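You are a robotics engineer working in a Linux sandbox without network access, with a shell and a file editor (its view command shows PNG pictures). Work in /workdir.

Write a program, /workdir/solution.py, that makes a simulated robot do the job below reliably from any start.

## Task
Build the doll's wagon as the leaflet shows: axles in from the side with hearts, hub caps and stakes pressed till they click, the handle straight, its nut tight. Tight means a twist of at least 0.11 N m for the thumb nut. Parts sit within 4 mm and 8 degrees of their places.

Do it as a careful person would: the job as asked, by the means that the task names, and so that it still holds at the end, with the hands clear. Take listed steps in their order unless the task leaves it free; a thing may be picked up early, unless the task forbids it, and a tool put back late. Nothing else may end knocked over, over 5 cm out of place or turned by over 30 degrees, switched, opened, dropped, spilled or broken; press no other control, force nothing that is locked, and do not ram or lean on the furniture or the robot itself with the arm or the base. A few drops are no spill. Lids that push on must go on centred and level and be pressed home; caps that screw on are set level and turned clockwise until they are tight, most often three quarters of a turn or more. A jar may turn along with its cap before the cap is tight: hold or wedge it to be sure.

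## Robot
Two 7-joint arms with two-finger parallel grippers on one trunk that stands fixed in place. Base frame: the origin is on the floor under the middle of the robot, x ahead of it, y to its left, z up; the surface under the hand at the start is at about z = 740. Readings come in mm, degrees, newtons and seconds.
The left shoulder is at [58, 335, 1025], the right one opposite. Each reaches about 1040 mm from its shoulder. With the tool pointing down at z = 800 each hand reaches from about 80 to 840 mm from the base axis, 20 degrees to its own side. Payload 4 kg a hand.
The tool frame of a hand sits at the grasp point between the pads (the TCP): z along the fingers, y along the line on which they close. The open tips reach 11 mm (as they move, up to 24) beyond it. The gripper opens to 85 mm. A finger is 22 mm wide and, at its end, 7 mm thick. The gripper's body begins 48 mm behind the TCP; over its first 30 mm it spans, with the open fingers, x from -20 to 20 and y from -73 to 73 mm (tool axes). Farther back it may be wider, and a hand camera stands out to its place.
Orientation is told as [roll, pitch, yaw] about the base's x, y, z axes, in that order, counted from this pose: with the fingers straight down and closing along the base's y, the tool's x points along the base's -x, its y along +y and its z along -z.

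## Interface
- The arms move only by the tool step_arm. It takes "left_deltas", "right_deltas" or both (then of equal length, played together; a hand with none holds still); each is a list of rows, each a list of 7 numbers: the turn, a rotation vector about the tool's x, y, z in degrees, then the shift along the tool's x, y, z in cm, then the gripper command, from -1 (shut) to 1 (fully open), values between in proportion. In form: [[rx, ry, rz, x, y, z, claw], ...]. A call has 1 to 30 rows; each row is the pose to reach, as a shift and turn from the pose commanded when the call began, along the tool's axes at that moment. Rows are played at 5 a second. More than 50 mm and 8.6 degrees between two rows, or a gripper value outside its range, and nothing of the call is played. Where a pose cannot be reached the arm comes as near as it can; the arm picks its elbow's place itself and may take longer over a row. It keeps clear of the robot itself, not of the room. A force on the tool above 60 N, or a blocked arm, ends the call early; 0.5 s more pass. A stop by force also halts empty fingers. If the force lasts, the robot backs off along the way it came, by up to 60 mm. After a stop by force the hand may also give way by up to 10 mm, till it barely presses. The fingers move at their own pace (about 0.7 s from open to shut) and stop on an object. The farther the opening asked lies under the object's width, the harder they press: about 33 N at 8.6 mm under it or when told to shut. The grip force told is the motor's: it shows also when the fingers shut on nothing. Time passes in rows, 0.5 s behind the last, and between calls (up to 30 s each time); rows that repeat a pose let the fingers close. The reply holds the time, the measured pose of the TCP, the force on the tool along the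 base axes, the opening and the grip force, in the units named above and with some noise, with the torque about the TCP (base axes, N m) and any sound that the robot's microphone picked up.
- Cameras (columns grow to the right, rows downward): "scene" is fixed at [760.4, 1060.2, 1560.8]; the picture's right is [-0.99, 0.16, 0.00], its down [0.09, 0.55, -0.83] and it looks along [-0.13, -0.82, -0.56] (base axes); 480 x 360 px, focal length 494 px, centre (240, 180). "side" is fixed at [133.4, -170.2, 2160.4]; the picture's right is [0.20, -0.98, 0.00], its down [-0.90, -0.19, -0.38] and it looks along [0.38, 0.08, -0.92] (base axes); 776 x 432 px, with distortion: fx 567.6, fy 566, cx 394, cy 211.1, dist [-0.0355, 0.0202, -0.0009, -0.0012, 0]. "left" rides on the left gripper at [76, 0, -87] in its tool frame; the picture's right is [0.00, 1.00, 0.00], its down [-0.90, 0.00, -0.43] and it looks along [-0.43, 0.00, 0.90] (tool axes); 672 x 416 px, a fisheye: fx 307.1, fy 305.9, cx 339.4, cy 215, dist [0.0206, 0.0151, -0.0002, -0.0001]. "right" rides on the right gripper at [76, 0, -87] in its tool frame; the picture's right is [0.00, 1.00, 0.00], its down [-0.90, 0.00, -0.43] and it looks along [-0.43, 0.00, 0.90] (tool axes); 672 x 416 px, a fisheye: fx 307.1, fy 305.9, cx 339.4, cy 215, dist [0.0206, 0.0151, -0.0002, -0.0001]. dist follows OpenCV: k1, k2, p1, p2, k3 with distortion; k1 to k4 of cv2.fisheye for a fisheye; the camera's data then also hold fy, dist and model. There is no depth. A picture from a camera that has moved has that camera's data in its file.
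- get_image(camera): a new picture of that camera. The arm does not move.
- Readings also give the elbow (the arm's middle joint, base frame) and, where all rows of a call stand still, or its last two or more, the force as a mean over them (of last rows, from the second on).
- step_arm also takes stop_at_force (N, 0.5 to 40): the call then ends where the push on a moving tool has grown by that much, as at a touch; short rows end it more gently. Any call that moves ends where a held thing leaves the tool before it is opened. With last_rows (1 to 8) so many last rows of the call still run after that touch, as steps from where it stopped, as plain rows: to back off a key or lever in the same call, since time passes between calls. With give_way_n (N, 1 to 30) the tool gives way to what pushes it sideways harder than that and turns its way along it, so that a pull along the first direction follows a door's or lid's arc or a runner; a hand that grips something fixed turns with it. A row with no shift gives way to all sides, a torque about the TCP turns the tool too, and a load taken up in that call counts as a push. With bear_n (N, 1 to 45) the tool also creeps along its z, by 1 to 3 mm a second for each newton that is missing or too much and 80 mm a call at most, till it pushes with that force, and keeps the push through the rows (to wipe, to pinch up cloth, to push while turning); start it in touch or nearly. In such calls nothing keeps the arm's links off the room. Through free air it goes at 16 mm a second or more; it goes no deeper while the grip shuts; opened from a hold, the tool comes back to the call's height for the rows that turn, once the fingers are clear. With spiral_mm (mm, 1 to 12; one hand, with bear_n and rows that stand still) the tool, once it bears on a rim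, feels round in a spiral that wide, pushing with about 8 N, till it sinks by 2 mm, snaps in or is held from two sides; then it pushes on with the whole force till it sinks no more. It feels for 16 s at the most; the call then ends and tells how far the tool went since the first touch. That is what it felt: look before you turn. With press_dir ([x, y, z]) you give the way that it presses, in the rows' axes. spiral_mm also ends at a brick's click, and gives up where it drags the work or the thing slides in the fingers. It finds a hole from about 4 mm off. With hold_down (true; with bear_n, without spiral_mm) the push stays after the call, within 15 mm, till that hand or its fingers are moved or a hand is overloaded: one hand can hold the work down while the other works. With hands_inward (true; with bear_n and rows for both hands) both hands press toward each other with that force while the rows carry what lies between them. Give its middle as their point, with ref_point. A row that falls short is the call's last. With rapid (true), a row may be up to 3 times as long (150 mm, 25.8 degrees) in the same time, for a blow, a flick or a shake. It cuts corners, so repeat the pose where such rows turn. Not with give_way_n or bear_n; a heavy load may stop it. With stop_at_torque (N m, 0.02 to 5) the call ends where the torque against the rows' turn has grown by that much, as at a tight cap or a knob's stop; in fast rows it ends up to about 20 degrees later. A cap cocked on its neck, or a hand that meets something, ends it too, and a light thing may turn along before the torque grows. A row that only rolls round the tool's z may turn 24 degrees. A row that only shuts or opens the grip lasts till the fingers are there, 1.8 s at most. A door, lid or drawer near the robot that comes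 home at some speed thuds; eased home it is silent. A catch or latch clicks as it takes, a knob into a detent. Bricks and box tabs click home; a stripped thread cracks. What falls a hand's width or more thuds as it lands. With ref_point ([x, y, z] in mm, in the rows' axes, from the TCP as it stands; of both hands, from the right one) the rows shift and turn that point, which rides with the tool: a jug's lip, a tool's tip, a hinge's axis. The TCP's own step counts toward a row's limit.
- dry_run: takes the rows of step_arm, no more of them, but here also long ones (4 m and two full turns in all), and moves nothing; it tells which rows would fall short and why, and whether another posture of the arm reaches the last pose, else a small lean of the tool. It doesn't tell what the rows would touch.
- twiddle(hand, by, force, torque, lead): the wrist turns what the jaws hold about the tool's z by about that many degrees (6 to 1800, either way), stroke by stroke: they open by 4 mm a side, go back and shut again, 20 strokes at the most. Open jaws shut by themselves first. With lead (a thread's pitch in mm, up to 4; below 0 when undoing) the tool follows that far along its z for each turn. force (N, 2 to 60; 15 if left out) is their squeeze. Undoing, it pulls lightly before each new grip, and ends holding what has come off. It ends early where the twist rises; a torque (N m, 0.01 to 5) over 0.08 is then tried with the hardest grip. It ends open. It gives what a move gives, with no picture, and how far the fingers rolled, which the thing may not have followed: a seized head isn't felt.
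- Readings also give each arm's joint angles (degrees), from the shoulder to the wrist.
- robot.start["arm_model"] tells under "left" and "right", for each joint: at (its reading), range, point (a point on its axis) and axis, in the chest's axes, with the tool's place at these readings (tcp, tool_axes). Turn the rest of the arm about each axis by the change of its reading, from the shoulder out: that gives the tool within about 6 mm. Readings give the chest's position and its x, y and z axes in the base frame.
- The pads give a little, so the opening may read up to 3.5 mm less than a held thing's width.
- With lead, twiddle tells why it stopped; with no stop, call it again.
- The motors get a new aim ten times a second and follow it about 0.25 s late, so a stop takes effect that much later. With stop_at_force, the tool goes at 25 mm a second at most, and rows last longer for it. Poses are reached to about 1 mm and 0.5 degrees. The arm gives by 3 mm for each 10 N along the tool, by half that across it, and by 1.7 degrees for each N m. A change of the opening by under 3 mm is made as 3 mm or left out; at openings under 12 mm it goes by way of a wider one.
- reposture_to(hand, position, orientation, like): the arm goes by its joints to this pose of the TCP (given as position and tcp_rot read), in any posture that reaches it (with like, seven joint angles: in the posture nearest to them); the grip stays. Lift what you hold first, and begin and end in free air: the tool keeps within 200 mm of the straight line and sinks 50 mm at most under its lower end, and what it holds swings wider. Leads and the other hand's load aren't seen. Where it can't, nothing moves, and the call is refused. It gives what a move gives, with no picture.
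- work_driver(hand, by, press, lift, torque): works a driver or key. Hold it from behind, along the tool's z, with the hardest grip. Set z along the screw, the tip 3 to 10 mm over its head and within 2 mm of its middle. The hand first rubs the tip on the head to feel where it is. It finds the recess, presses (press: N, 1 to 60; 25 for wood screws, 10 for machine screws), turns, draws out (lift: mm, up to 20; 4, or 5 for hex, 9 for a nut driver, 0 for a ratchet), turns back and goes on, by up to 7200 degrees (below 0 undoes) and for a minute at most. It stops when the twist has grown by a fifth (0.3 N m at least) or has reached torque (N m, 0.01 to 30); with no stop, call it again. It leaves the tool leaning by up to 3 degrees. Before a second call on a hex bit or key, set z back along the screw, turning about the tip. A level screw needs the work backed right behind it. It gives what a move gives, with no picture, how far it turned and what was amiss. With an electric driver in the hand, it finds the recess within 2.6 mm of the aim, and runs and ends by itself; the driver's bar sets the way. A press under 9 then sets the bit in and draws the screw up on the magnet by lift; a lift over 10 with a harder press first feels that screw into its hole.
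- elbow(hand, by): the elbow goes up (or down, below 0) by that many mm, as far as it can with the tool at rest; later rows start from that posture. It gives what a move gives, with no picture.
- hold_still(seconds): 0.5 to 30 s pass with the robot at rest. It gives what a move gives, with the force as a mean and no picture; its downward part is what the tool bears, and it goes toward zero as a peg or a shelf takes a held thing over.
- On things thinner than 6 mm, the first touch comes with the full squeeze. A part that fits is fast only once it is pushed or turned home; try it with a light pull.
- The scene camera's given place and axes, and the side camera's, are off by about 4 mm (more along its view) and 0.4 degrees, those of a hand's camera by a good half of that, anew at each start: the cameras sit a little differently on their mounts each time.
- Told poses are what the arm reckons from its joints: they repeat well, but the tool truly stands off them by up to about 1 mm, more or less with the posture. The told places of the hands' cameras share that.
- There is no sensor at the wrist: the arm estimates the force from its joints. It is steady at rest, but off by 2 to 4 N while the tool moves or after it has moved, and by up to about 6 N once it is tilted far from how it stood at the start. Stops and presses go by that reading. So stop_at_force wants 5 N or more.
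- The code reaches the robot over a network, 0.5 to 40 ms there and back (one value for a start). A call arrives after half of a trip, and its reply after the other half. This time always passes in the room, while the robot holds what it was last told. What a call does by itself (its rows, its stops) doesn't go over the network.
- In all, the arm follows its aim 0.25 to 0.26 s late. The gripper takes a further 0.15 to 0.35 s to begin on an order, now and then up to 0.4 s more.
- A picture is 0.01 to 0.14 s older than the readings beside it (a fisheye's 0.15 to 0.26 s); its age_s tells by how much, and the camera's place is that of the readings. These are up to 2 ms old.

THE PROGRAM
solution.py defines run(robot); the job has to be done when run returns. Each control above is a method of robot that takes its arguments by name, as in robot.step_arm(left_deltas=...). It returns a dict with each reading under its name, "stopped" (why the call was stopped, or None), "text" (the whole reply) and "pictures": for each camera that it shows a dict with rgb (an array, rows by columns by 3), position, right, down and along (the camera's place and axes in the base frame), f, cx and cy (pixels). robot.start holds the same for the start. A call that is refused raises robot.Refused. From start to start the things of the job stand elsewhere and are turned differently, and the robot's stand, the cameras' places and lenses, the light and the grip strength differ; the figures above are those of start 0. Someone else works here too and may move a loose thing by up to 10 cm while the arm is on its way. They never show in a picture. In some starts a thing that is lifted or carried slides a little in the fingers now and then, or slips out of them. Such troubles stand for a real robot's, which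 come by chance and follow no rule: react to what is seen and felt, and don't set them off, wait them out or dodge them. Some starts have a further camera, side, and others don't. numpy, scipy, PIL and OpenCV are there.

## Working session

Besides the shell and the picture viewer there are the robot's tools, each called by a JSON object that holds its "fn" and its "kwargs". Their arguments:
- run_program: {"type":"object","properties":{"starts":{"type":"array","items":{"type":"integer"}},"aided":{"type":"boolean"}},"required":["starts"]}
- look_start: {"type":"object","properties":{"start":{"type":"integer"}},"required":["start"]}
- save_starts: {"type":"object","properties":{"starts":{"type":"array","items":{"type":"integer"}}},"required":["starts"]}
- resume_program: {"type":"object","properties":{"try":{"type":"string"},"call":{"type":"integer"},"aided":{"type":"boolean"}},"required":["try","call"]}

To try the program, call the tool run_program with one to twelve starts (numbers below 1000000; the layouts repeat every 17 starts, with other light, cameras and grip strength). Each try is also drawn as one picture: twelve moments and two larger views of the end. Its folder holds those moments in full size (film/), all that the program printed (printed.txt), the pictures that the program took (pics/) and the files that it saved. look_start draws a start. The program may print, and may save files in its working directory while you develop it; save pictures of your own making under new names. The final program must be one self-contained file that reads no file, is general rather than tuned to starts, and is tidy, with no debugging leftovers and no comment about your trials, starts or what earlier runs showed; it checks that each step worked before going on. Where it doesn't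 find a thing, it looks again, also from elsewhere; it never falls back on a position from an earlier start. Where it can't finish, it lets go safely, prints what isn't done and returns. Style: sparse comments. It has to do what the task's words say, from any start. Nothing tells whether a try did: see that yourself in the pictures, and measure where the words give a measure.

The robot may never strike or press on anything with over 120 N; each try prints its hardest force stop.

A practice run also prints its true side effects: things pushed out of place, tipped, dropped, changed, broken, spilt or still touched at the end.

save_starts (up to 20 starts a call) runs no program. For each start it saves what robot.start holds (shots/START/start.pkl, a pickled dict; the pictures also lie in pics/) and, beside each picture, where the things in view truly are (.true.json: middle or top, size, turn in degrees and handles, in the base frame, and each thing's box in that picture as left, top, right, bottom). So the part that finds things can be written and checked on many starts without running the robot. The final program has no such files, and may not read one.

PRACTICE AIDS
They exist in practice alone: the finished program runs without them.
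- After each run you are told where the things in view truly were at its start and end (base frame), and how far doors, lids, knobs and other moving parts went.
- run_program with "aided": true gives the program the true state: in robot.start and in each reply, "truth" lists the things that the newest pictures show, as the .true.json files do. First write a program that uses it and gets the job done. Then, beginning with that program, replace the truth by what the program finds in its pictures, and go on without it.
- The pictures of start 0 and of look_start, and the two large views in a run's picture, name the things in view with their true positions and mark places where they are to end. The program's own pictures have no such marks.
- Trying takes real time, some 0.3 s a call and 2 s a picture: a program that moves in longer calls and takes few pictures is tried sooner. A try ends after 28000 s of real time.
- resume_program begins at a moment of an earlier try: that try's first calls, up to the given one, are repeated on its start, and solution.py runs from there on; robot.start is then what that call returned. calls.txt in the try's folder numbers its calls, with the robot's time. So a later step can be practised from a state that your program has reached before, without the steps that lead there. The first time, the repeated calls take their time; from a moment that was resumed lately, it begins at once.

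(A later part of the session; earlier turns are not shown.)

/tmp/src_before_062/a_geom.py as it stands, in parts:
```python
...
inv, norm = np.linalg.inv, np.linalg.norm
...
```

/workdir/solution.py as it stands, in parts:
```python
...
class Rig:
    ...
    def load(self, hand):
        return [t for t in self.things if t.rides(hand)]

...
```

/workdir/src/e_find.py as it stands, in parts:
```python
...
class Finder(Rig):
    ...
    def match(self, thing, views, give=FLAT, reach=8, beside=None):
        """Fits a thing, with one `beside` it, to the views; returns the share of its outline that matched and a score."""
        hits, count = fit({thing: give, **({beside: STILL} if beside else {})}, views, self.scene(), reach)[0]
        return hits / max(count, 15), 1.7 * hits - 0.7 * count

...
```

View /workdir/runs/065_start2079/film.png

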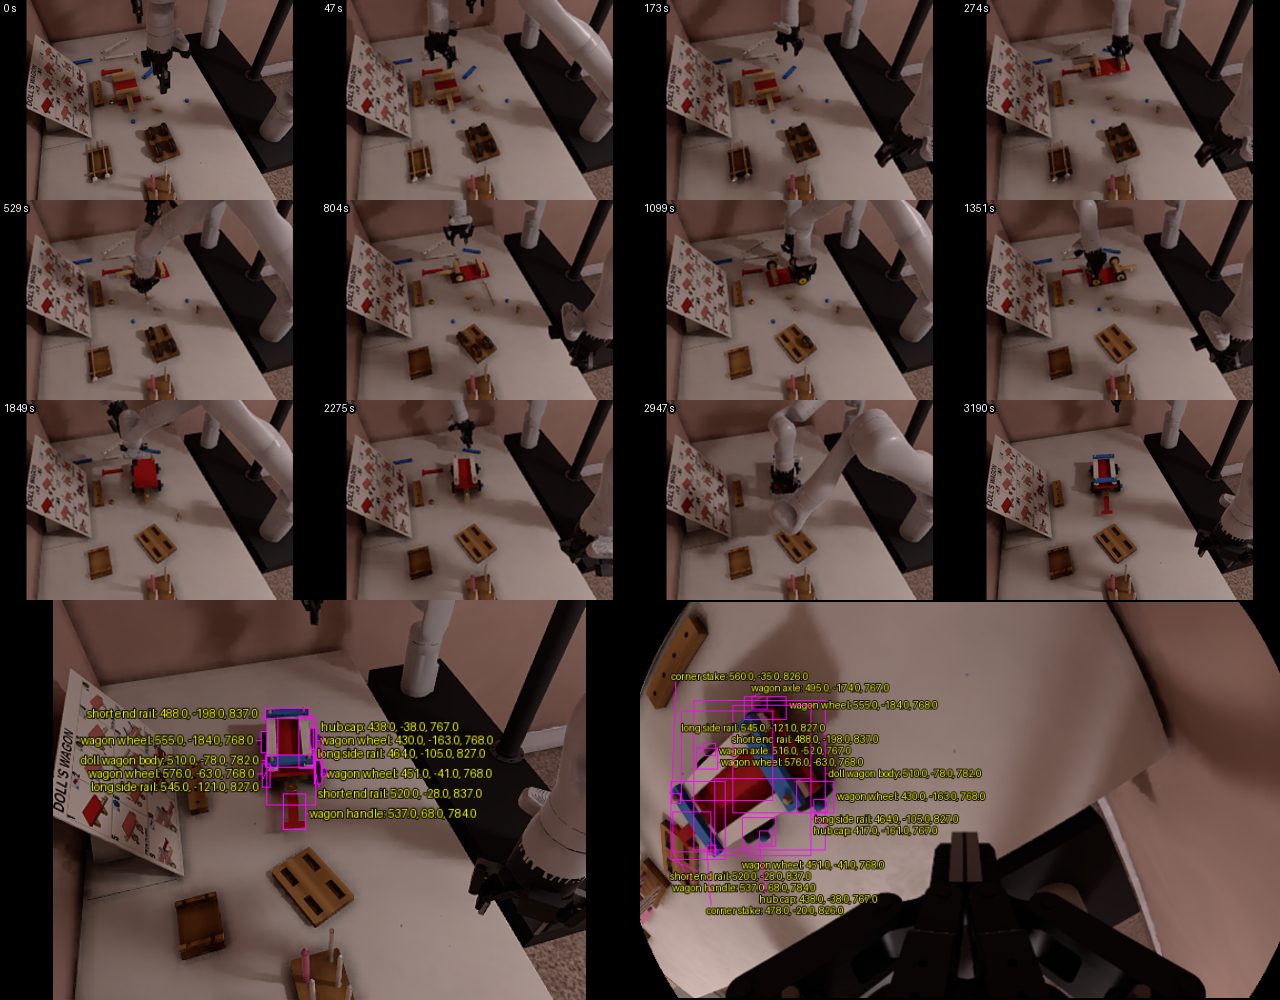

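```bash
cd /workdir && cat > dev/endcheck.py <<'E'
import sys, numpy as np
# line: start; body x y z yaw; kind x y z yaw; ...   (kinds: a axle, w wheel, L, S, h, c, s)
nom = {'a': [(x, -3.0) for x in (62, -62)], 'w': [(x, y) for x in (62, -62) for y in (62, -62)], 'L': [(0, 42), (0, -42)],
       'S': [(87, 0), (-87, 0)], 'h': [(187, 0)], 'c': [(62, 75.5), (-62, 75.5)], 's': [(x, y) for x in (87, -87) for y in (42, -42)]}
for line in open(sys.argv[1]):
    name, body, *parts = [p.split() for p in line.strip().split(';')]
    b = np.array(body, float); P = [(p[0], np.array(p[1:], float)) for p in parts]
    L = [p for k, p in P if k == 'S']; d = L[0][:2] - L[1][:2]; d /= np.linalg.norm(d)
    d *= np.sign(d @ [np.cos(np.radians(b[3])), np.sin(np.radians(b[3]))]); n = np.array([-d[1], d[0]])
    out = {}
    for k, p in P:
        q = np.array([(p[:2] - b[:2]) @ d + 36, (p[:2] - b[:2]) @ n])
        e = min((q - m for m in nom[k]), key=np.linalg.norm)
        out.setdefault(k, []).append((e, (p[3] - b[3] + 45) % 90 - 45))
    print(name[0], ' | '.join(k + ' ' + ' '.join(f'{e[0]:+.1f},{e[1]:+.1f}' for e, _ in v) for k, v in out.items()),
          '| maxturn', max(abs(t) for k, v in out.items() if k != 's' for _, t in v))
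E
cat > dev/ends.txt <<'E'
2077;513 -92 782 80;a 519 -67 767 80;w 578 -77 768 -100;w 559 -198 768 -99;a 499 -188 767 81;w 455 -55 768 -100;w 434 -177 768 -100;L 465 -120 827 80;S 521 -42 837 -9;L 548 -134 827 80;S 493 -213 837 171;h 539 55 784 80;c 421 -175 767 81;c 441 -53 767 -100
2078;491 -110 782 79;a 498 -86 767 79;w 410 -195 768 79;w 534 -219 768 79;a 475 -208 767 -101;w 434 -73 768 79;w 557 -97 768 79;L 443 -137 827 79;S 501 -61 837 -11;L 524 -154 827 79;S 467 -230 837 -11;h 518 34 784 80;c 397 -192 767 -101;c 421 -71 767 79
2079;510 -78 782 80;a 516 -52 767 80;w 430 -163 768 -101;w 576 -63 768 -101;a 495 -174 767 -100;w 555 -184 768 80;w 451 -41 768 -100;L 464 -105 827 -100;S 488 -198 837 169;L 545 -121 827 -100;S 520 -28 837 170;h 537 68 784 79;c 417 -161 767 -100;c 438 -38 767 -100
2080;491 -115 782 80;a 497 -90 767 80;w 557 -101 768 -100;w 412 -200 768 -102;a 476 -212 767 80;w 535 -224 768 -101;w 434 -77 768 -101;L 526 -159 827 -100;S 501 -65 837 170;L 443 -143 827 -100;S 469 -236 837 -10;h 517 30 784 80;c 419 -75 767 79;c 398 -197 767 80
2081;497 -136 782 71;a 467 -230 767 -109;w 446 -92 768 -109;w 525 -250 768 71;a 508 -113 767 71;w 405 -208 768 -110;w 564 -133 768 71;L 524 -184 827 -109;S 458 -252 837 -19;L 447 -156 827 71;S 515 -88 837 -20;h 546 3 784 71;c 392 -204 767 71;c 433 -87 767 71
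2082;503 -115 782 70;a 471 -207 767 71;w 409 -186 768 -111;w 452 -69 768 -110;a 513 -92 767 70;w 570 -113 768 69;w 529 -228 768 70;L 530 -163 827 -110;S 521 -67 837 159;L 452 -133 827 70;S 460 -230 837 159;h 554 23 784 70;c 439 -64 767 -110;c 396 -181 767 -109
2083;472 -128 782 80;a 455 -225 767 -100;w 392 -213 768 -101;w 537 -113 768 -100;a 478 -102 767 80;w 414 -90 768 -101;w 517 -236 768 -100;L 507 -170 827 -100;S 451 -248 837 -10;L 424 -156 827 79;S 481 -77 837 -10;h 498 17 784 80;c 400 -88 767 80;c 378 -211 767 80
2084;514 -132 782 79;a 520 -108 767 79;w 579 -119 768 -101;w 433 -216 768 -101;a 498 -229 767 -101;w 558 -240 768 -100;w 457 -96 768 -101;L 547 -175 827 79;S 524 -82 837 169;L 467 -159 827 79;S 491 -252 837 -10;h 542 12 784 79;c 420 -214 767 -101;c 443 -93 767 -101
E
python3 dev/endcheck.py dev/ends.txt; for s in 77 78 79 80 81 82 83 84; do tail -n 12 runs/065_start20$s/calls.txt | head -0; grep -c twiddle runs/065_start20$s/calls.txt; done; grep twiddle runs/065_start2079/calls.txt | tail -2 | cut -c1-250
```

```text
2077 a -0.4,+1.1 +1.0,+1.3 | w -0.7,+0.3 +0.8,-0.5 +1.1,+1.2 +1.4,+2.2 | L +0.6,+0.8 +0.2,+0.7 | S -0.4,+0.2 +0.4,+0.2 | h -1.7,-1.9 | c +1.2,+1.9 +0.9,+1.9 | maxturn 1.0
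2078 a -1.1,+0.9 -1.2,-0.6 | w -1.3,+0.6 -0.4,-1.7 -1.0,+1.2 -0.2,-0.1 | L +0.1,-0.3 -0.6,+1.0 | S -1.0,-0.1 +0.6,-0.1 | h -4.5,+1.9 | c -0.9,+0.5 -1.6,+0.8 | maxturn 1.0
2079 a +0.7,+1.9 +0.9,-0.0 | w -0.3,+0.9 +1.0,-0.1 +2.2,-1.8 -0.6,+2.8 | L +1.0,-1.8 +0.2,-0.4 | S +1.0,-0.6 -0.0,-0.6 | h -2.5,+0.5 | c -0.8,+0.5 -0.0,+2.7 | maxturn 1.0
2080 a -0.3,+1.7 -0.1,-0.1 | w -0.1,-0.3 -0.1,+0.0 -1.0,-1.3 +0.9,+1.0 | L -0.8,-0.5 -0.4,+0.0 | S -0.0,-0.6 +0.0,-0.6 | h -3.7,+1.1 | c +0.1,+2.6 +0.3,+0.8 | maxturn 2.0
2081 a -0.6,+0.5 -0.7,+0.2 | w -1.2,+0.6 -0.5,-1.9 -0.2,+1.3 -1.2,-0.3 | L -0.5,+0.7 +0.7,-1.3 | S +0.6,-1.2 +0.2,-1.2 | h -3.6,-0.7 | c -0.7,+1.4 -0.7,+1.0 | maxturn 1.0
2082 a +0.6,+0.7 -1.0,+1.7 | w -1.4,+1.2 -0.8,+1.9 -0.6,-0.0 +1.3,-2.0 | L +0.5,-0.1 +1.3,-0.5 | S +0.3,-0.0 +0.2,-0.0 | h -3.9,+0.6 | c -0.7,+2.3 -1.3,+1.6 | maxturn 1.0
2083 a -0.5,+3.0 +0.6,+1.6 | w +0.5,+2.1 +0.0,+0.6 +1.4,+1.7 -0.6,-1.0 | L +0.7,+0.3 +0.1,+0.4 | S +1.2,-0.1 +0.8,-0.1 | h -3.7,-0.6 | c +1.0,+2.3 +0.0,+2.7 | maxturn 1.0
2084 a -1.3,+1.7 -0.3,+0.2 | w -0.9,+0.7 +0.1,+1.5 +0.4,-1.8 -1.5,+0.8 | L +0.1,+1.4 +0.5,-1.0 | S -0.0,-0.3 +0.8,-0.3 | h -4.3,-0.0 | c -0.4,+1.2 -1.2,+1.6 | maxturn 1.0
32
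32
32
32
32
32
32
32
1560 3084.2 s twiddle
1562 3102.1 s twiddle
```

```bash
cd /workdir && cmp solution.py /tmp/final_v1.py && python3 - <<'E'
import json,glob
seen=set()
for f in sorted(glob.glob('shots/*/pics/*.true.json'))[:12]:
    d=json.load(open(f)); d=d if isinstance(d,list) else d.get('things',d)
    for t in d:
        n=t.get('name')
        if n in('wagon handle','doll wagon body','wagon axle','hub cap') and n not in seen:
            seen.add(n); print({k:v for k,v in t.items() if k!='box'})
E
```

```text
{'name': 'doll wagon body', 'centre': [614.0, -65.0, 768.0], 'size': [272.0, 110.0, 56.0], 'yaw': 93.0, 'tilt': 180, 'foot_top_z': [740.0, 796.0]}
{'name': 'wagon axle', 'centre': [657.0, 260.0, 761.0], 'size': [18.0, 18.0, 163.0], 'yaw': -174.0, 'tilt': 90, 'foot_top_z': [750.0, 772.0]}
{'name': 'wagon handle', 'centre': [627.0, -285.0, 744.0], 'size': [112.0, 48.0, 9.0], 'yaw': -21.0, 'tilt': 0, 'foot_top_z': [740.0, 749.0]}
{'name': 'hub cap', 'centre': [792.0, 281.0, 746.0], 'size': [18.0, 18.0, 13.0], 'yaw': -40.0, 'tilt': 0, 'foot_top_z': [740.0, 753.0]}
```

{"fn": "run_program", "kwargs": {"starts": [2085,2086,2087,2088,2089,2090,2091,2092]}}

```text
start 2085: the program ran to its end; ended at 2581 s after 1232 calls; force stops 0; side effects: none; picture: runs/066_start2085/film.png
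truly, at the start (base frame, mm): doll wagon body middle [582.0, -157.0, 768.0], turned 90.0 degrees; wagon axle middle [692.0, 185.0, 761.0], turned 168.0 degrees; wagon wheel middle [546.0, 224.0, 774.0], turned -99.0 degrees; wagon wheel middle [534.0, 145.0, 774.0], turned -99.0 degrees; wagon axle middle [735.0, 176.0, 761.0], turned 168.0 degrees; wagon wheel middle [601.0, 216.0, 774.0], turned -99.0 degrees; wagon wheel middle [589.0, 137.0, 774.0], turned -99.0 degrees; long side rail middle [870.0, -474.0, 745.0], turned -101.0 degrees; short end rail middle [691.0, -239.0, 745.0], turned -82.0 degrees; long side rail middle [547.0, -533.0, 745.0], turned -10.0 degrees; short end rail middle [729.0, -388.0, 745.0], turned -97.0 degrees; wagon handle middle [483.0, -398.0, 744.0], turned -11.0 degrees; hub cap middle [557.0, 38.0, 746.0], turned 33.0 degrees; hub cap middle [676.0, -127.0, 746.0], turned 39.0 degrees; corner stake middle [642.0, -404.0, 748.0], turned 158.0 degrees; corner stake middle [800.0, -403.0, 748.0], turned -55.0 degrees
truly, at the end (base frame, mm): doll wagon body middle [470.0, -179.0, 782.0], turned 80.0 degrees; wagon axle middle [476.0, -155.0, 767.0], turned 81.0 degrees; wagon wheel middle [537.0, -165.0, 768.0], turned -101.0 degrees; wagon wheel middle [516.0, -287.0, 768.0], turned -99.0 degrees; wagon axle middle [456.0, -277.0, 767.0], turned -100.0 degrees; wagon wheel middle [392.0, -266.0, 768.0], turned -100.0 degrees; wagon wheel middle [411.0, -143.0, 768.0], turned -100.0 degrees; long side rail middle [423.0, -207.0, 827.0], turned 80.0 degrees; short end rail middle [479.0, -130.0, 837.0], turned 170.0 degrees; long side rail middle [505.0, -223.0, 827.0], turned -100.0 degrees; short end rail middle [450.0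, -300.0, 837.0], turned -10.0 degrees; wagon handle middle [496.0, -33.0, 784.0], turned 80.0 degrees; hub cap middle [378.0, -263.0, 767.0], turned 82.0 degrees; hub cap middle [398.0, -141.0, 767.0], turned 80.0 degrees; corner stake middle [437.0, -122.0, 826.0], turned -55.0 degrees; corner stake middle [520.0, -136.0, 826.0], turned -54.0 degrees
turning the wagon over: the fingers missed the nut
turning the wagon over: the nut is not where it was
The wagon is built.

start 2086: the program ran to its end; ended at 8523 s after 2749 calls; force stops 0; side effects: none; picture: runs/066_start2086/film.png
truly, at the start (base frame, mm): doll wagon body middle [655.0, -101.0, 768.0], turned 90.0 degrees; wagon axle middle [699.0, 207.0, 761.0], turned -179.0 degrees; wagon wheel middle [532.0, 195.0, 774.0], turned -73.0 degrees; wagon wheel middle [555.0, 119.0, 774.0], turned -73.0 degrees; wagon axle middle [743.0, 208.0, 761.0], turned -179.0 degrees; wagon wheel middle [585.0, 211.0, 774.0], turned -73.0 degrees; wagon wheel middle [609.0, 135.0, 774.0], turned -73.0 degrees; long side rail middle [645.0, -387.0, 745.0], turned 0.0 degrees; short end rail middle [541.0, -286.0, 745.0], turned -105.0 degrees; long side rail middle [767.0, -512.0, 745.0], turned -140.0 degrees; short end rail middle [597.0, -536.0, 745.0], turned 149.0 degrees; wagon handle middle [706.0, -332.0, 744.0], turned 5.0 degrees; hub cap middle [553.0, -103.0, 746.0], turned -32.0 degrees; hub cap middle [762.0, 43.0, 746.0], turned -166.0 degrees; corner stake middle [803.0, -25.0, 748.0], turned 74.0 degrees; corner stake middle [796.0, -277.0, 748.0], turned -28.0 degrees
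truly, at the end (base frame, mm): doll wagon body middle [461.0, -123.0, 782.0], turned 71.0 degrees; wagon axle middle [429.0, -216.0, 767.0], turned 71.0 degrees; wagon wheel middle [530.0, -121.0, 768.0], turned -110.0 degrees; wagon wheel middle [488.0, -236.0, 768.0], turned -109.0 degrees; wagon axle middle [472.0, -100.0, 767.0], turned -110.0 degrees; wagon wheel middle [410.0, -78.0, 768.0], turned 71.0 degrees; wagon wheel middle [367.0, -195.0, 768.0], turned -109.0 degrees; long side rail middle [488.0, -171.0, 827.0], turned 71.0 degrees; short end rail middle [476.0, -75.0, 837.0], turned -20.0 degrees; long side rail middle [410.0, -142.0, 827.0], turned 71.0 degrees; short end rail middle [420.0, -238.0, 837.0], turned -20.0 degrees; wagon handle middle [511.0, 17.0, 784.0], turned 68.0 degrees; hub cap middle [354.0, -190.0, 767.0], turned 71.0 degrees; hub cap middle [397.0, -73.0, 767.0], turned -110.0 degrees; corner stake middle [459.0, -253.0, 826.0], turned 130.0 degrees; corner stake middle [438.0, -61.0, 826.0], turned -95.0 degrees
rear right stake: something slipped from the left hand
rear right stake: the wagon is not where it was
thumb nut: something slipped from the right hand
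thumb nut: the nut does not get tight
thumb nut: the nut does not get tight
thumb nut: the nut does not get tight
thumb nut: the nut does not get tight
thumb nut: the nut does not get tight
thumb nut: the nut does not get tight
thumb nut: the nut does not get tight
thumb nut: the nut does not get tight
thumb nut: the nut does not get tight
Not done: thumb nut, last check.

start 2087: the program ran to its end; ended at 2671 s after 1355 calls; force stops 0; side effects: none; picture: runs/066_start2087/film.png
truly, at the start (base frame, mm): doll wagon body middle [605.0, -65.0, 768.0], turned 94.0 degrees; wagon axle middle [690.0, 294.0, 761.0], turned 172.0 degrees; wagon wheel middle [420.0, 200.0, 774.0], turned -57.0 degrees; wagon wheel middle [464.0, 133.0, 774.0], turned -57.0 degrees; wagon axle middle [734.0, 288.0, 761.0], turned 172.0 degrees; wagon wheel middle [467.0, 230.0, 774.0], turned -57.0 degrees; wagon wheel middle [511.0, 163.0, 774.0], turned -57.0 degrees; long side rail middle [446.0, -196.0, 745.0], turned 96.0 degrees; short end rail middle [712.0, -293.0, 745.0], turned -115.0 degrees; long side rail middle [458.0, -421.0, 745.0], turned 135.0 degrees; short end rail middle [852.0, -316.0, 745.0], turned -169.0 degrees; wagon handle middle [555.0, -269.0, 744.0], turned -16.0 degrees; hub cap middle [698.0, -85.0, 746.0], turned 112.0 degrees; hub cap middle [742.0, 53.0, 746.0], turned -69.0 degrees; corner stake middle [668.0, -313.0, 748.0], turned 145.0 degrees; corner stake middle [488.0, -54.0, 748.0], turned -93.0 degrees
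truly, at the end (base frame, mm): doll wagon body middle [512.0, -112.0, 782.0], turned 79.0 degrees; wagon axle middle [517.0, -87.0, 767.0], turned 79.0 degrees; wagon wheel middle [432.0, -197.0, 768.0], turned -101.0 degrees; wagon wheel middle [555.0, -221.0, 768.0], turned 80.0 degrees; wagon axle middle [496.0, -209.0, 767.0], turned -101.0 degrees; wagon wheel middle [453.0, -75.0, 768.0], turned -101.0 degrees; wagon wheel middle [577.0, -99.0, 768.0], turned 79.0 degrees; long side rail middle [545.0, -156.0, 827.0], turned -101.0 degrees; short end rail middle [489.0, -232.0, 837.0], turned -11.0 degrees; long side rail middle [465.0, -140.0, 827.0], turned -101.0 degrees; short end rail middle [521.0, -63.0, 837.0], turned 169.0 degrees; wagon handle middle [539.0, 33.0, 784.0], turned 79.0 degrees; hub cap middle [418.0, -194.0, 767.0], turned 79.0 degrees; hub cap middle [440.0, -72.0, 767.0], turned 79.0 degrees; corner stake middle [480.0, -54.0, 826.0], turned 34.0 degrees; corner stake middle [530.0, -241.0, 826.0], turned 63.0 degrees
front right stake: something slipped from the right hand
The wagon is built.

start 2088: the program ran to its end; ended at 4225 s after 2415 calls; force stops 0; side effects: none; picture: runs/066_start2088/film.png
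truly, at the start (base frame, mm): doll wagon body middle [658.0, -16.0, 768.0], turned 88.0 degrees; wagon axle middle [619.0, 274.0, 761.0], turned -171.0 degrees; wagon wheel middle [455.0, 236.0, 774.0], turned -76.0 degrees; wagon wheel middle [474.0, 159.0, 774.0], turned -76.0 degrees; wagon axle middle [663.0, 280.0, 761.0], turned -171.0 degrees; wagon wheel middle [509.0, 249.0, 774.0], turned -76.0 degrees; wagon wheel middle [528.0, 172.0, 774.0], turned -76.0 degrees; long side rail middle [548.0, -257.0, 745.0], turned -2.0 degrees; short end rail middle [753.0, -341.0, 745.0], turned -6.0 degrees; long side rail middle [532.0, -412.0, 745.0], turned -13.0 degrees; short end rail middle [870.0, -335.0, 745.0], turned -106.0 degrees; wagon handle middle [463.0, -96.0, 744.0], turned 1.0 degrees; hub cap middle [714.0, 166.0, 746.0], turned 80.0 degrees; hub cap middle [708.0, -209.0, 746.0], turned 166.0 degrees; corner stake middle [830.0, 316.0, 748.0], turned 176.0 degrees; corner stake middle [850.0, 275.0, 748.0], turned -9.0 degrees
truly, at the end (base frame, mm): doll wagon body middle [395.0, 2.0, 782.0], turned -167.0 degrees; wagon axle middle [369.0, 0.0, 767.0], turned -167.0 degrees; wagon wheel middle [506.0, -39.0, 768.0], turned -167.0 degrees; wagon wheel middle [476.0, 85.0, 768.0], turned -167.0 degrees; wagon axle middle [491.0, 25.0, 767.0], turned 13.0 degrees; wagon wheel middle [384.0, -64.0, 768.0], turned 13.0 degrees; wagon wheel middle [355.0, 60.0, 768.0], turned -168.0 degrees; long side rail middle [422.0, 51.0, 827.0], turned 13.0 degrees; short end rail middle [514.0, 29.0, 837.0], turned 103.0 degrees; long side rail middle [439.0, -30.0, 827.0], turned 13.0 degrees; short end rail middle [346.0, -10.0, 837.0], turned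 -77.0 degrees; wagon handle middle [252.0, -34.0, 782.0], turned -163.0 degrees; hub cap middle [387.0, -77.0, 767.0], turned -167.0 degrees; hub cap middle [509.0, -52.0, 767.0], turned -167.0 degrees; corner stake middle [524.0, -11.0, 826.0], turned -166.0 degrees; corner stake middle [336.0, 32.0, 826.0], turned -138.0 degrees
front axle: something slipped from the left hand
front right stake: the fingers missed the stake
rear rail: something slipped from the right hand
thumb nut: something slipped from the right hand
thumb nut: the nut is nowhere to be seen
thumb nut: something slipped from the left hand
thumb nut: the nut is nowhere to be seen
thumb nut: the body is nowhere to be seen
thumb nut: the body is nowhere to be seen
thumb nut: the body is nowhere to be seen
thumb nut: the body is nowhere to be seen
thumb nut: the body is nowhere to be seen
thumb nut: the body is nowhere to be seen
Not done: thumb nut, last check.

start 2089: the program ran to its end; ended at 2714 s after 1474 calls; force stops 0; side effects: none; picture: runs/066_start2089/film.png
truly, at the start (base frame, mm): doll wagon body middle [643.0, 60.0, 768.0], turned 95.0 degrees; wagon axle middle [659.0, 331.0, 761.0], turned -178.0 degrees; wagon wheel middle [528.0, 437.0, 774.0], turned -106.0 degrees; wagon wheel middle [505.0, 361.0, 774.0], turned -106.0 degrees; wagon axle middle [703.0, 333.0, 761.0], turned -178.0 degrees; wagon wheel middle [582.0, 422.0, 774.0], turned -106.0 degrees; wagon wheel middle [559.0, 345.0, 774.0], turned -106.0 degrees; long side rail middle [866.0, -310.0, 745.0], turned -137.0 degrees; short end rail middle [670.0, -183.0, 745.0], turned -167.0 degrees; long side rail middle [450.0, -42.0, 745.0], turned -25.0 degrees; short end rail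 middle [473.0, -216.0, 745.0], turned 32.0 degrees; wagon handle middle [450.0, 163.0, 744.0], turned 132.0 degrees; hub cap middle [751.0, 222.0, 746.0], turned -136.0 degrees; hub cap middle [563.0, 249.0, 746.0], turned -100.0 degrees; corner stake middle [480.0, -9.0, 748.0], turned -153.0 degrees; corner stake middle [577.0, 232.0, 748.0], turned -84.0 degrees
truly, at the end (base frame, mm): doll wagon body middle [491.0, -112.0, 782.0], turned 79.0 degrees; wagon axle middle [474.0, -208.0, 767.0], turned 79.0 degrees; wagon wheel middle [533.0, -220.0, 768.0], turned -101.0 degrees; wagon wheel middle [558.0, -100.0, 768.0], turned -102.0 degrees; wagon axle middle [497.0, -87.0, 767.0], turned 79.0 degrees; wagon wheel middle [410.0, -196.0, 768.0], turned -102.0 degrees; wagon wheel middle [433.0, -74.0, 768.0], turned -102.0 degrees; long side rail middle [443.0, -140.0, 827.0], turned 78.0 degrees; short end rail middle [467.0, -232.0, 837.0], turned 170.0 degrees; long side rail middle [524.0, -155.0, 827.0], turned -101.0 degrees; short end rail middle [502.0, -63.0, 837.0], turned -11.0 degrees; wagon handle middle [521.0, 32.0, 784.0], turned 78.0 degrees; hub cap middle [420.0, -71.0, 767.0], turned -102.0 degrees; hub cap middle [397.0, -193.0, 767.0], turned 79.0 degrees; corner stake middle [508.0, -241.0, 826.0], turned -25.0 degrees; corner stake middle [426.0, -224.0, 826.0], turned -40.0 degrees
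front axle: the body is not where it was
The wagon is built.

start 2090: the program ran to its end; ended at 2950 s after 1526 calls; force stops 0; side effects: none; picture: runs/066_start2090/film.png
truly, at the start (base frame, mm): doll wagon body middle [621.0, -39.0, 768.0], turned 99.0 degrees; wagon axle middle [644.0, 296.0, 761.0], turned -179.0 degrees; wagon wheel middle [504.0, 309.0, 774.0], turned -122.0 degrees; wagon wheel middle [461.0, 242.0, 774.0], turned -122.0 degrees; wagon axle middle [688.0, 297.0, 761.0], turned -179.0 degrees; wagon wheel middle [551.0, 280.0, 774.0], turned -122.0 degrees; wagon wheel middle [509.0, 212.0, 774.0], turned -122.0 degrees; long side rail middle [627.0, -352.0, 745.0], turned 0.0 degrees; short end rail middle [742.0, -255.0, 745.0], turned -101.0 degrees; long side rail middle [550.0, -477.0, 745.0], turned -51.0 degrees; short end rail middle [745.0, -492.0, 745.0], turned -82.0 degrees; wagon handle middle [503.0, -267.0, 744.0], turned 8.0 degrees; hub cap middle [817.0, 360.0, 746.0], turned -169.0 degrees; hub cap middle [463.0, -19.0, 746.0], turned 96.0 degrees; corner stake middle [480.0, -59.0, 748.0], turned 85.0 degrees; corner stake middle [526.0, -300.0, 748.0], turned -154.0 degrees
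truly, at the end (base frame, mm): doll wagon body middle [510.0, -94.0, 782.0], turned 81.0 degrees; wagon axle middle [497.0, -192.0, 767.0], turned -99.0 degrees; wagon wheel middle [433.0, -182.0, 768.0], turned -99.0 degrees; wagon wheel middle [558.0, -201.0, 768.0], turned -98.0 degrees; wagon axle middle [516.0, -70.0, 767.0], turned 81.0 degrees; wagon wheel middle [452.0, -59.0, 768.0], turned -99.0 degrees; wagon wheel middle [575.0, -79.0, 768.0], turned 81.0 degrees; long side rail middle [545.0, -136.0, 827.0], turned 81.0 degrees; short end rail middle [492.0, -215.0, 837.0], turned -9.0 degrees; long side rail middle [464.0, -123.0, 827.0], turned -99.0 degrees; short end rail middle [518.0, -44.0, 837.0], turned 171.0 degrees; wagon handle middle [532.0, 51.0, 784.0], turned 81.0 degrees; hub cap middle [438.0, -57.0, 767.0], turned 81.0 degrees; hub cap middle [419.0, -180.0, 767.0], turned -99.0 degrees; corner stake middle [450.0, -209.0, 826.0], turned 50.0 degrees; corner stake middle [533.0, -222.0, 826.0], turned 95.0 degrees
second front wheel: something slipped from the right hand
rear hub cap: the cap does not go in
front right stake: something slipped from the right hand
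The wagon is built.

start 2091: the program ran to its end; ended at 2490 s after 1242 calls; force stops 0; side effects: none; picture: runs/066_start2091/film.png
truly, at the start (base frame, mm): doll wagon body middle [614.0, -65.0, 768.0], turned 93.0 degrees; wagon axle middle [657.0, 260.0, 761.0], turned -174.0 degrees; wagon wheel middle [468.0, 244.0, 774.0], turned -74.0 degrees; wagon wheel middle [491.0, 168.0, 774.0], turned -74.0 degrees; wagon axle middle [701.0, 264.0, 761.0], turned -174.0 degrees; wagon wheel middle [522.0, 260.0, 774.0], turned -74.0 degrees; wagon wheel middle [544.0, 183.0, 774.0], turned -74.0 degrees; long side rail middle [481.0, -10.0, 745.0], turned 82.0 degrees; short end rail middle [764.0, -351.0, 745.0], turned 170.0 degrees; long side rail middle [535.0, -422.0, 745.0], turned 41.0 degrees; short end rail middle [796.0, -465.0, 745.0], turned 66.0 degrees; wagon handle middle [627.0, -285.0, 744.0], turned -21.0 degrees; hub cap middle [792.0, 281.0, 746.0], turned -40.0 degrees; hub cap middle [789.0, 204.0, 746.0], turned 96.0 degrees; corner stake middle [659.0, 120.0, 748.0], turned -23.0 degrees; corner stake middle [495.0, -133.0, 748.0], turned -82.0 degrees
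truly, at the end (base frame, mm): doll wagon body middle [490.0, -115.0, 782.0], turned 80.0 degrees; wagon axle middle [475.0, -212.0, 767.0], turned 80.0 degrees; wagon wheel middle [536.0, -222.0, 768.0], turned 81.0 degrees; wagon wheel middle [411.0, -201.0, 768.0], turned -100.0 degrees; wagon axle middle [495.0, -90.0, 767.0], turned 80.0 degrees; wagon wheel middle [556.0, -101.0, 768.0], turned 80.0 degrees; wagon wheel middle [431.0, -79.0, 768.0], turned -100.0 degrees; long side rail middle [525.0, -158.0, 827.0], turned 80.0 degrees; short end rail middle [469.0, -236.0, 837.0], turned 170.0 degrees; long side rail middle [443.0, -143.0, 827.0], turned 80.0 degrees; short end rail middle [500.0, -65.0, 837.0], turned 171.0 degrees; wagon handle middle [515.0, 30.0, 784.0], turned 81.0 degrees; hub cap middle [418.0, -77.0, 767.0], turned -100.0 degrees; hub cap middle [397.0, -199.0, 767.0], turned -100.0 degrees; corner stake middle [428.0, -229.0, 826.0], turned -70.0 degrees; corner stake middle [457.0, -58.0, 826.0], turned -174.0 degrees
The wagon is built.

start 2092: the program ran to its end; ended at 2740 s after 1526 calls; force stops 0; side effects: none; picture: runs/066_start2092/film.png
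truly, at the start (base frame, mm): doll wagon body middle [597.0, 20.0, 768.0], turned 89.0 degrees; wagon axle middle [670.0, 280.0, 761.0], turned 145.0 degrees; wagon wheel middle [490.0, 409.0, 774.0], turned -79.0 degrees; wagon wheel middle [506.0, 331.0, 774.0], turned -79.0 degrees; wagon axle middle [706.0, 255.0, 761.0], turned 145.0 degrees; wagon wheel middle [545.0, 420.0, 774.0], turned -79.0 degrees; wagon wheel middle [560.0, 342.0, 774.0], turned -79.0 degrees; long side rail middle [583.0, -206.0, 745.0], turned -164.0 degrees; short end rail middle [755.0, -287.0, 745.0], turned -91.0 degrees; long side rail middle [637.0, -397.0, 745.0], turned 87.0 degrees; short end rail middle [476.0, -309.0, 745.0], turned -179.0 degrees; wagon handle middle [870.0, -280.0, 744.0], turned 64.0 degrees; hub cap middle [805.0, 355.0, 746.0], turned -117.0 degrees; hub cap middle [691.0, -6.0, 746.0], turned -49.0 degrees; corner stake middle [674.0, -160.0, 748.0], turned -121.0 degrees; corner stake middle [698.0, -251.0, 748.0], turned 141.0 degrees
truly, at the end (base frame, mm): doll wagon body middle [513.0, -101.0, 782.0], turned 80.0 degrees; wagon axle middle [518.0, -76.0, 767.0], turned 80.0 degrees; wagon wheel middle [433.0, -186.0, 768.0], turned -101.0 degrees; wagon wheel middle [558.0, -208.0, 768.0], turned -100.0 degrees; wagon axle middle [497.0, -197.0, 767.0], turned -100.0 degrees; wagon wheel middle [578.0, -87.0, 768.0], turned 79.0 degrees; wagon wheel middle [454.0, -64.0, 768.0], turned -100.0 degrees; long side rail middle [465.0, -128.0, 827.0], turned -101.0 degrees; short end rail middle [491.0, -221.0, 837.0], turned 170.0 degrees; long side rail middle [547.0, -144.0, 827.0], turned -100.0 degrees; short end rail middle [522.0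, -51.0, 837.0], turned 169.0 degrees; wagon handle middle [540.0, 45.0, 784.0], turned 79.0 degrees; hub cap middle [441.0, -61.0, 767.0], turned -100.0 degrees; hub cap middle [419.0, -183.0, 767.0], turned 80.0 degrees; corner stake middle [480.0, -43.0, 826.0], turned -54.0 degrees; corner stake middle [532.0, -229.0, 826.0], turned 124.0 degrees
The wagon is built.
```

```bash
cd /workdir && for r in 066_start2086 066_start2088; do ls runs/$r/pics | grep png | tail -1; ls runs/$r/pics | grep -c png; done; grep -n twiddle runs/066_start2086/calls.txt | awk 'NR==1||NR==5||NR==60||NR==61'; ls runs/066_start2086/pics | grep png | sed -n '128,175p' | tr '\n' ' '; head -c 600 runs/066_start2086/pics/$(ls runs/066_start2086/pics | grep json | tail -1); grep -n get_image runs/066_start2086/calls.txt | awk '{print $1,$2}' | tail -75 | tr '\n' ' '
```

```text
981_right.png
199
990_left.png
363
1414:1414 2575.7 s twiddle
1426:1426 2595.2 s twiddle
1536:1536 3103.0 s twiddle
1568:1568 3160.3 s twiddle
286_right.png 288_left.png 307_right.png 309_left.png 319_right.png 354_right.png 363_left.png 380_left.png 387_right.png 394_left.png 412_right.png 414_left.png 428_left.png 434_right.png 445_left.png 460_right.png 462_left.png 475_left.png 481_right.png 492_left.png 506_right.png 508_left.png 521_left.png 537_right.png 547_left.png 561_right.png 563_left.png 576_left.png 598_right.png 613_right.png 619_left.png 646_right.png 650_right.png 654_right.png 665_left.png 678_right.png 680_left.png 687_left.png 692_right.png 702_left.png 717_right.png 723_right.png 727_right.png 731_right.png 735_right.png 740_right.png 748_right.png 765_left.png {"position": [468.4, -225.2, 930.5], "right": [0.4002, 0.9164, 0.0045], "down": [0.8256, -0.3626, 0.4322], "along": [0.3977, -0.1693, -0.9018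], "f": 307.1, "cx": 339.4, "cy": 215.0, "fy": 305.9, "dist": [0.0206, 0.0151, -0.0002, -0.0001], "model": "fisheye", "age_s": 0.215}1115:1115 2036.8 1133:1133 2070.4 1135:1135 2071.5 1143:1143 2089.7 1149:1149 2101.3 1155:1155 2111.6 1166:1166 2134.1 1168:1168 2135.1 1175:1175 2150.0 1181:1181 2160.5 1186:1186 2168.3 1201:1201 2194.7 1208:1208 2210.8 1221:1221 2237.7 1223:1223 2238.7 1251:1251 2291.9 1257:1257 2305.0 1266:1266 2318.7 1278:1278 2338.6 1294:1294 2366.5 1301:1301 2376.6 1306:1306 2383.9 1314:1314 2397.0 1320:1320 2408.5 1327:1327 2420.1 1348:1348 2454.7 1353:1353 2462.2 1359:1359 2478.2 1375:1375 2506.7 1382:1382 2517.3 1396:1396 2540.8 1406:1406 2557.3 1408:1408 2558.3 1421:1421 2587.0 1423:1423 2588.0 1545:1545 3118.8 1552:1552 3130.2 1558:1558 3138.0 1575:1575 3185.7 1577:1577 3186.7 1696:1696 3793.4 1702:1702 3803.0 1708:1708 3810.8 1725:1725 3859.2 1727:1727 3860.2 1846:1846 4465.6 1852:1852 4475.2 1858:1858 4483.4 1875:1875 4531.9 1877:1877 4532.9 1996:1996 5141.0 2002:2002 5150.6 2008:2008 5158.3 2025:2025 5207.3 2027:2027 5208.4 2146:2146 5814.8 2152:2152 5827.4 2158:2158 5835.3 2175:2175 5884.2 2177:2177 5885.2 2296:2296 6493.1 2302:2302 6505.9 2308:2308 6513.8 2325:2325 6562.1 2327:2327 6563.1 2446:2446 7166.9 2452:2452 7176.8 2458:2458 7184.8 2475:2475 7232.5 2477:2477 7233.5 2596:2596 7839.2 2602:2602 7849.0 2608:2608 7856.6 2625:2625 7903.9 2627:2627 7904.9 
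```

View /workdir/runs/066_start2086/film.png

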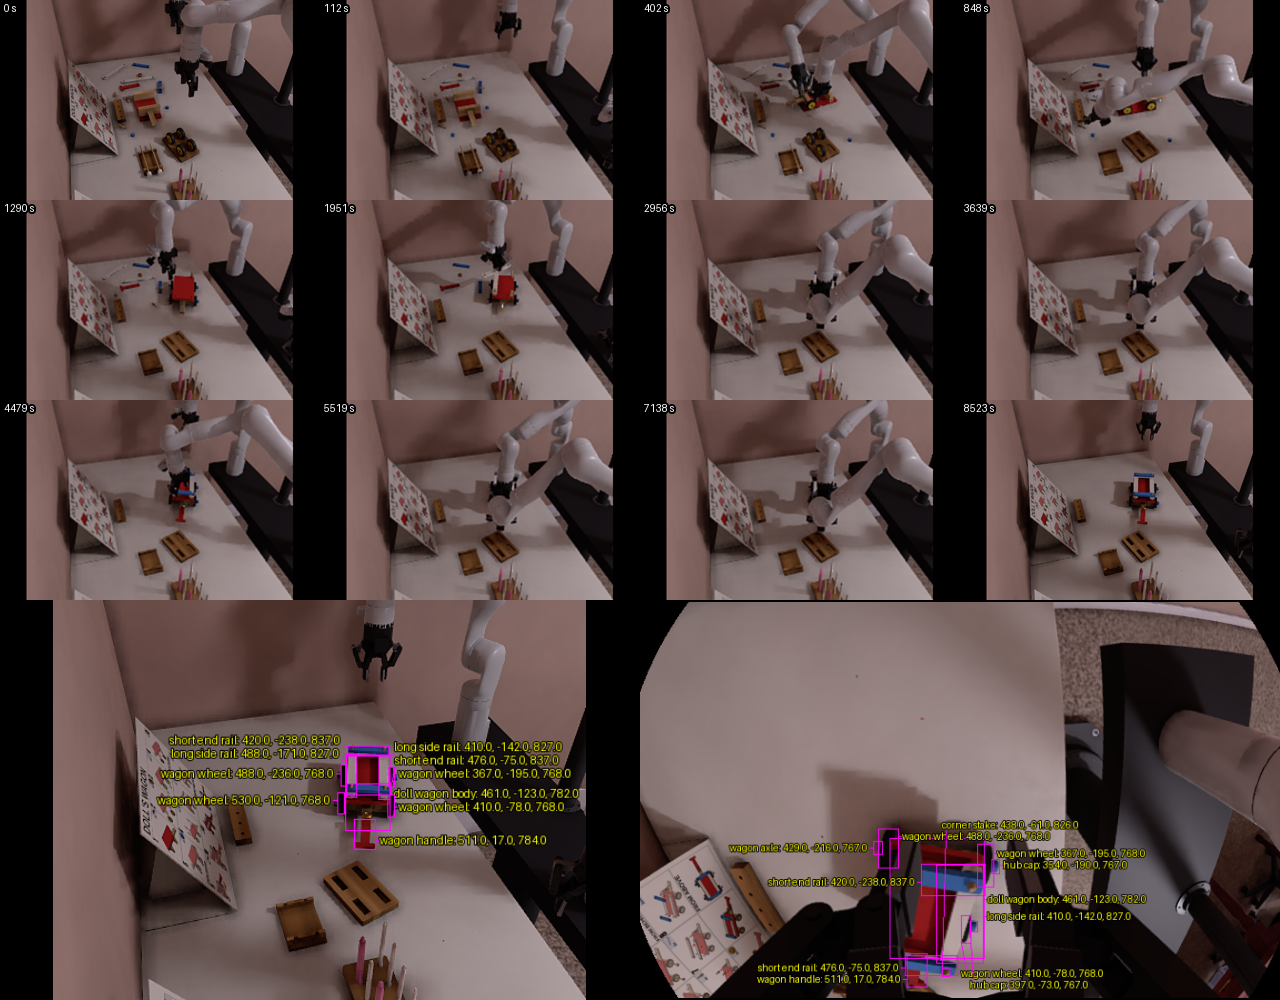

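View /workdir/runs/066_start2088/film.png

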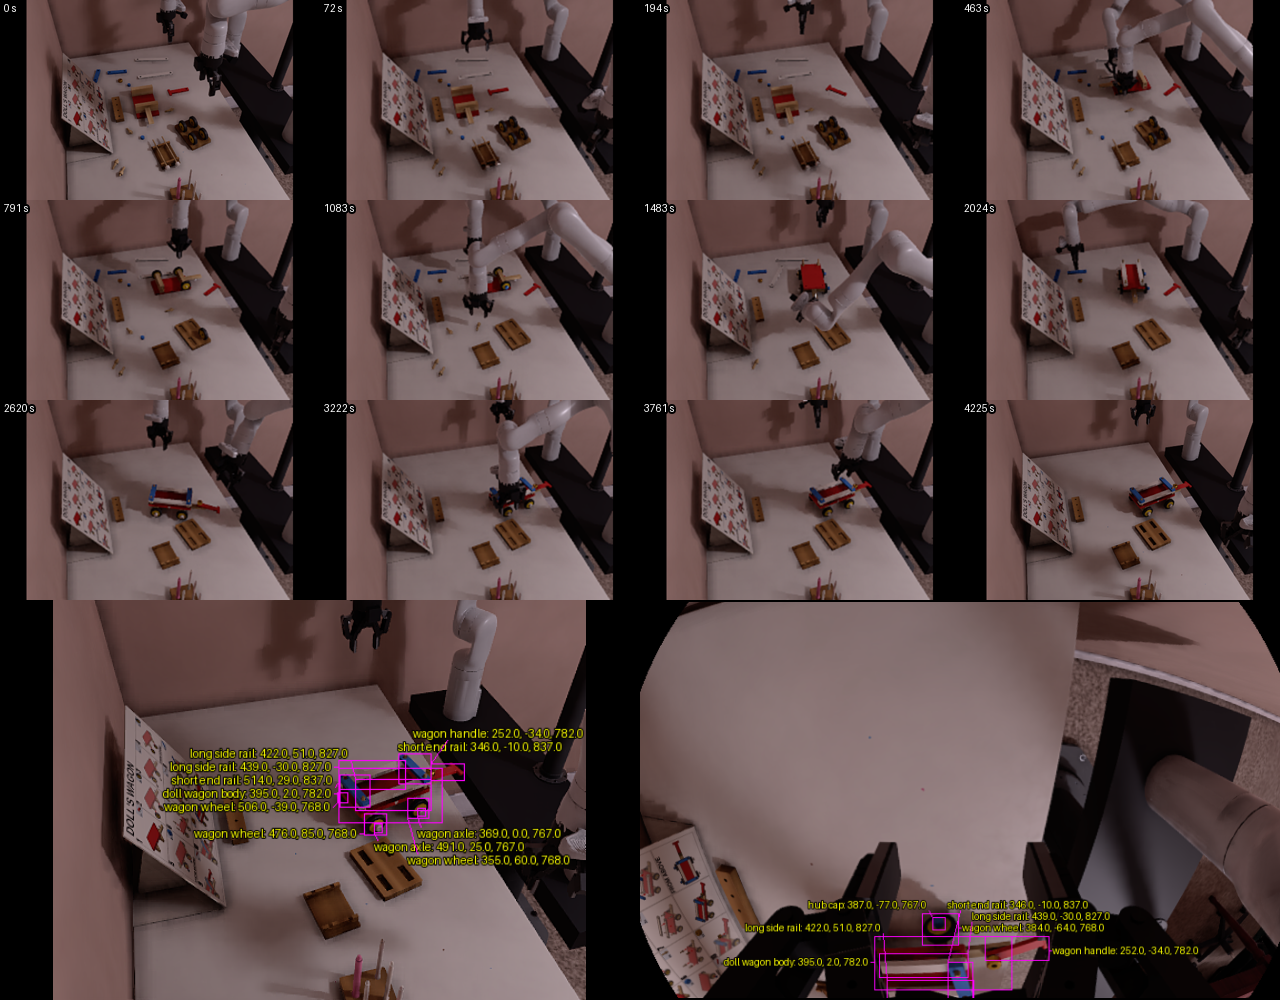

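```bash
cd /workdir && python3 - <<'E'
from PIL import Image, ImageDraw
import glob,os,re
def sheet(run,ns,out,cols=4,crop=None):
    fs={int(re.match(r'\d+',os.path.basename(f)).group()):f for f in glob.glob(f'runs/{run}/pics/*.png')}
    ks=[k for k in sorted(fs) if ns(k)]
    print(run,ks)
    ks=ks[:16]
    S=Image.new('RGB',(cols*448,((len(ks)+cols-1)//cols)*277))
    for i,k in enumerate(ks):
        im=Image.open(fs[k]).convert('RGB').resize((448,277)); ImageDraw.Draw(im).text((4,4),os.path.basename(fs[k]),fill='yellow'); S.paste(im,(i%cols*448,i//cols*277))
    S.save(out)
sheet('066_start2086',lambda k:1370<k<1580,'/tmp/a.png')
calls=[l.split() for l in open('runs/066_start2088/calls.txt') if l[0].isdigit()]
lo=[int(c[0]) for c in calls if float(c[1])>2330][0]; hi=[int(c[0]) for c in calls if float(c[1])>2700][0]
sheet('066_start2088',lambda k:lo<k<hi,'/tmp/b.png')
E
```

```text
066_start2086 [1375, 1383, 1390, 1397, 1418, 1423, 1429, 1445, 1452, 1467, 1477, 1479, 1492, 1494]
066_start2088 [1306, 1322, 1324, 1342, 1348, 1353, 1365, 1376, 1378, 1387, 1401, 1406, 1415, 1422, 1437, 1444, 1449, 1453, 1456, 1460, 1464, 1469, 1474, 1478, 1483, 1487, 1491, 1495, 1499, 1503, 1507, 1511, 1515]
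```

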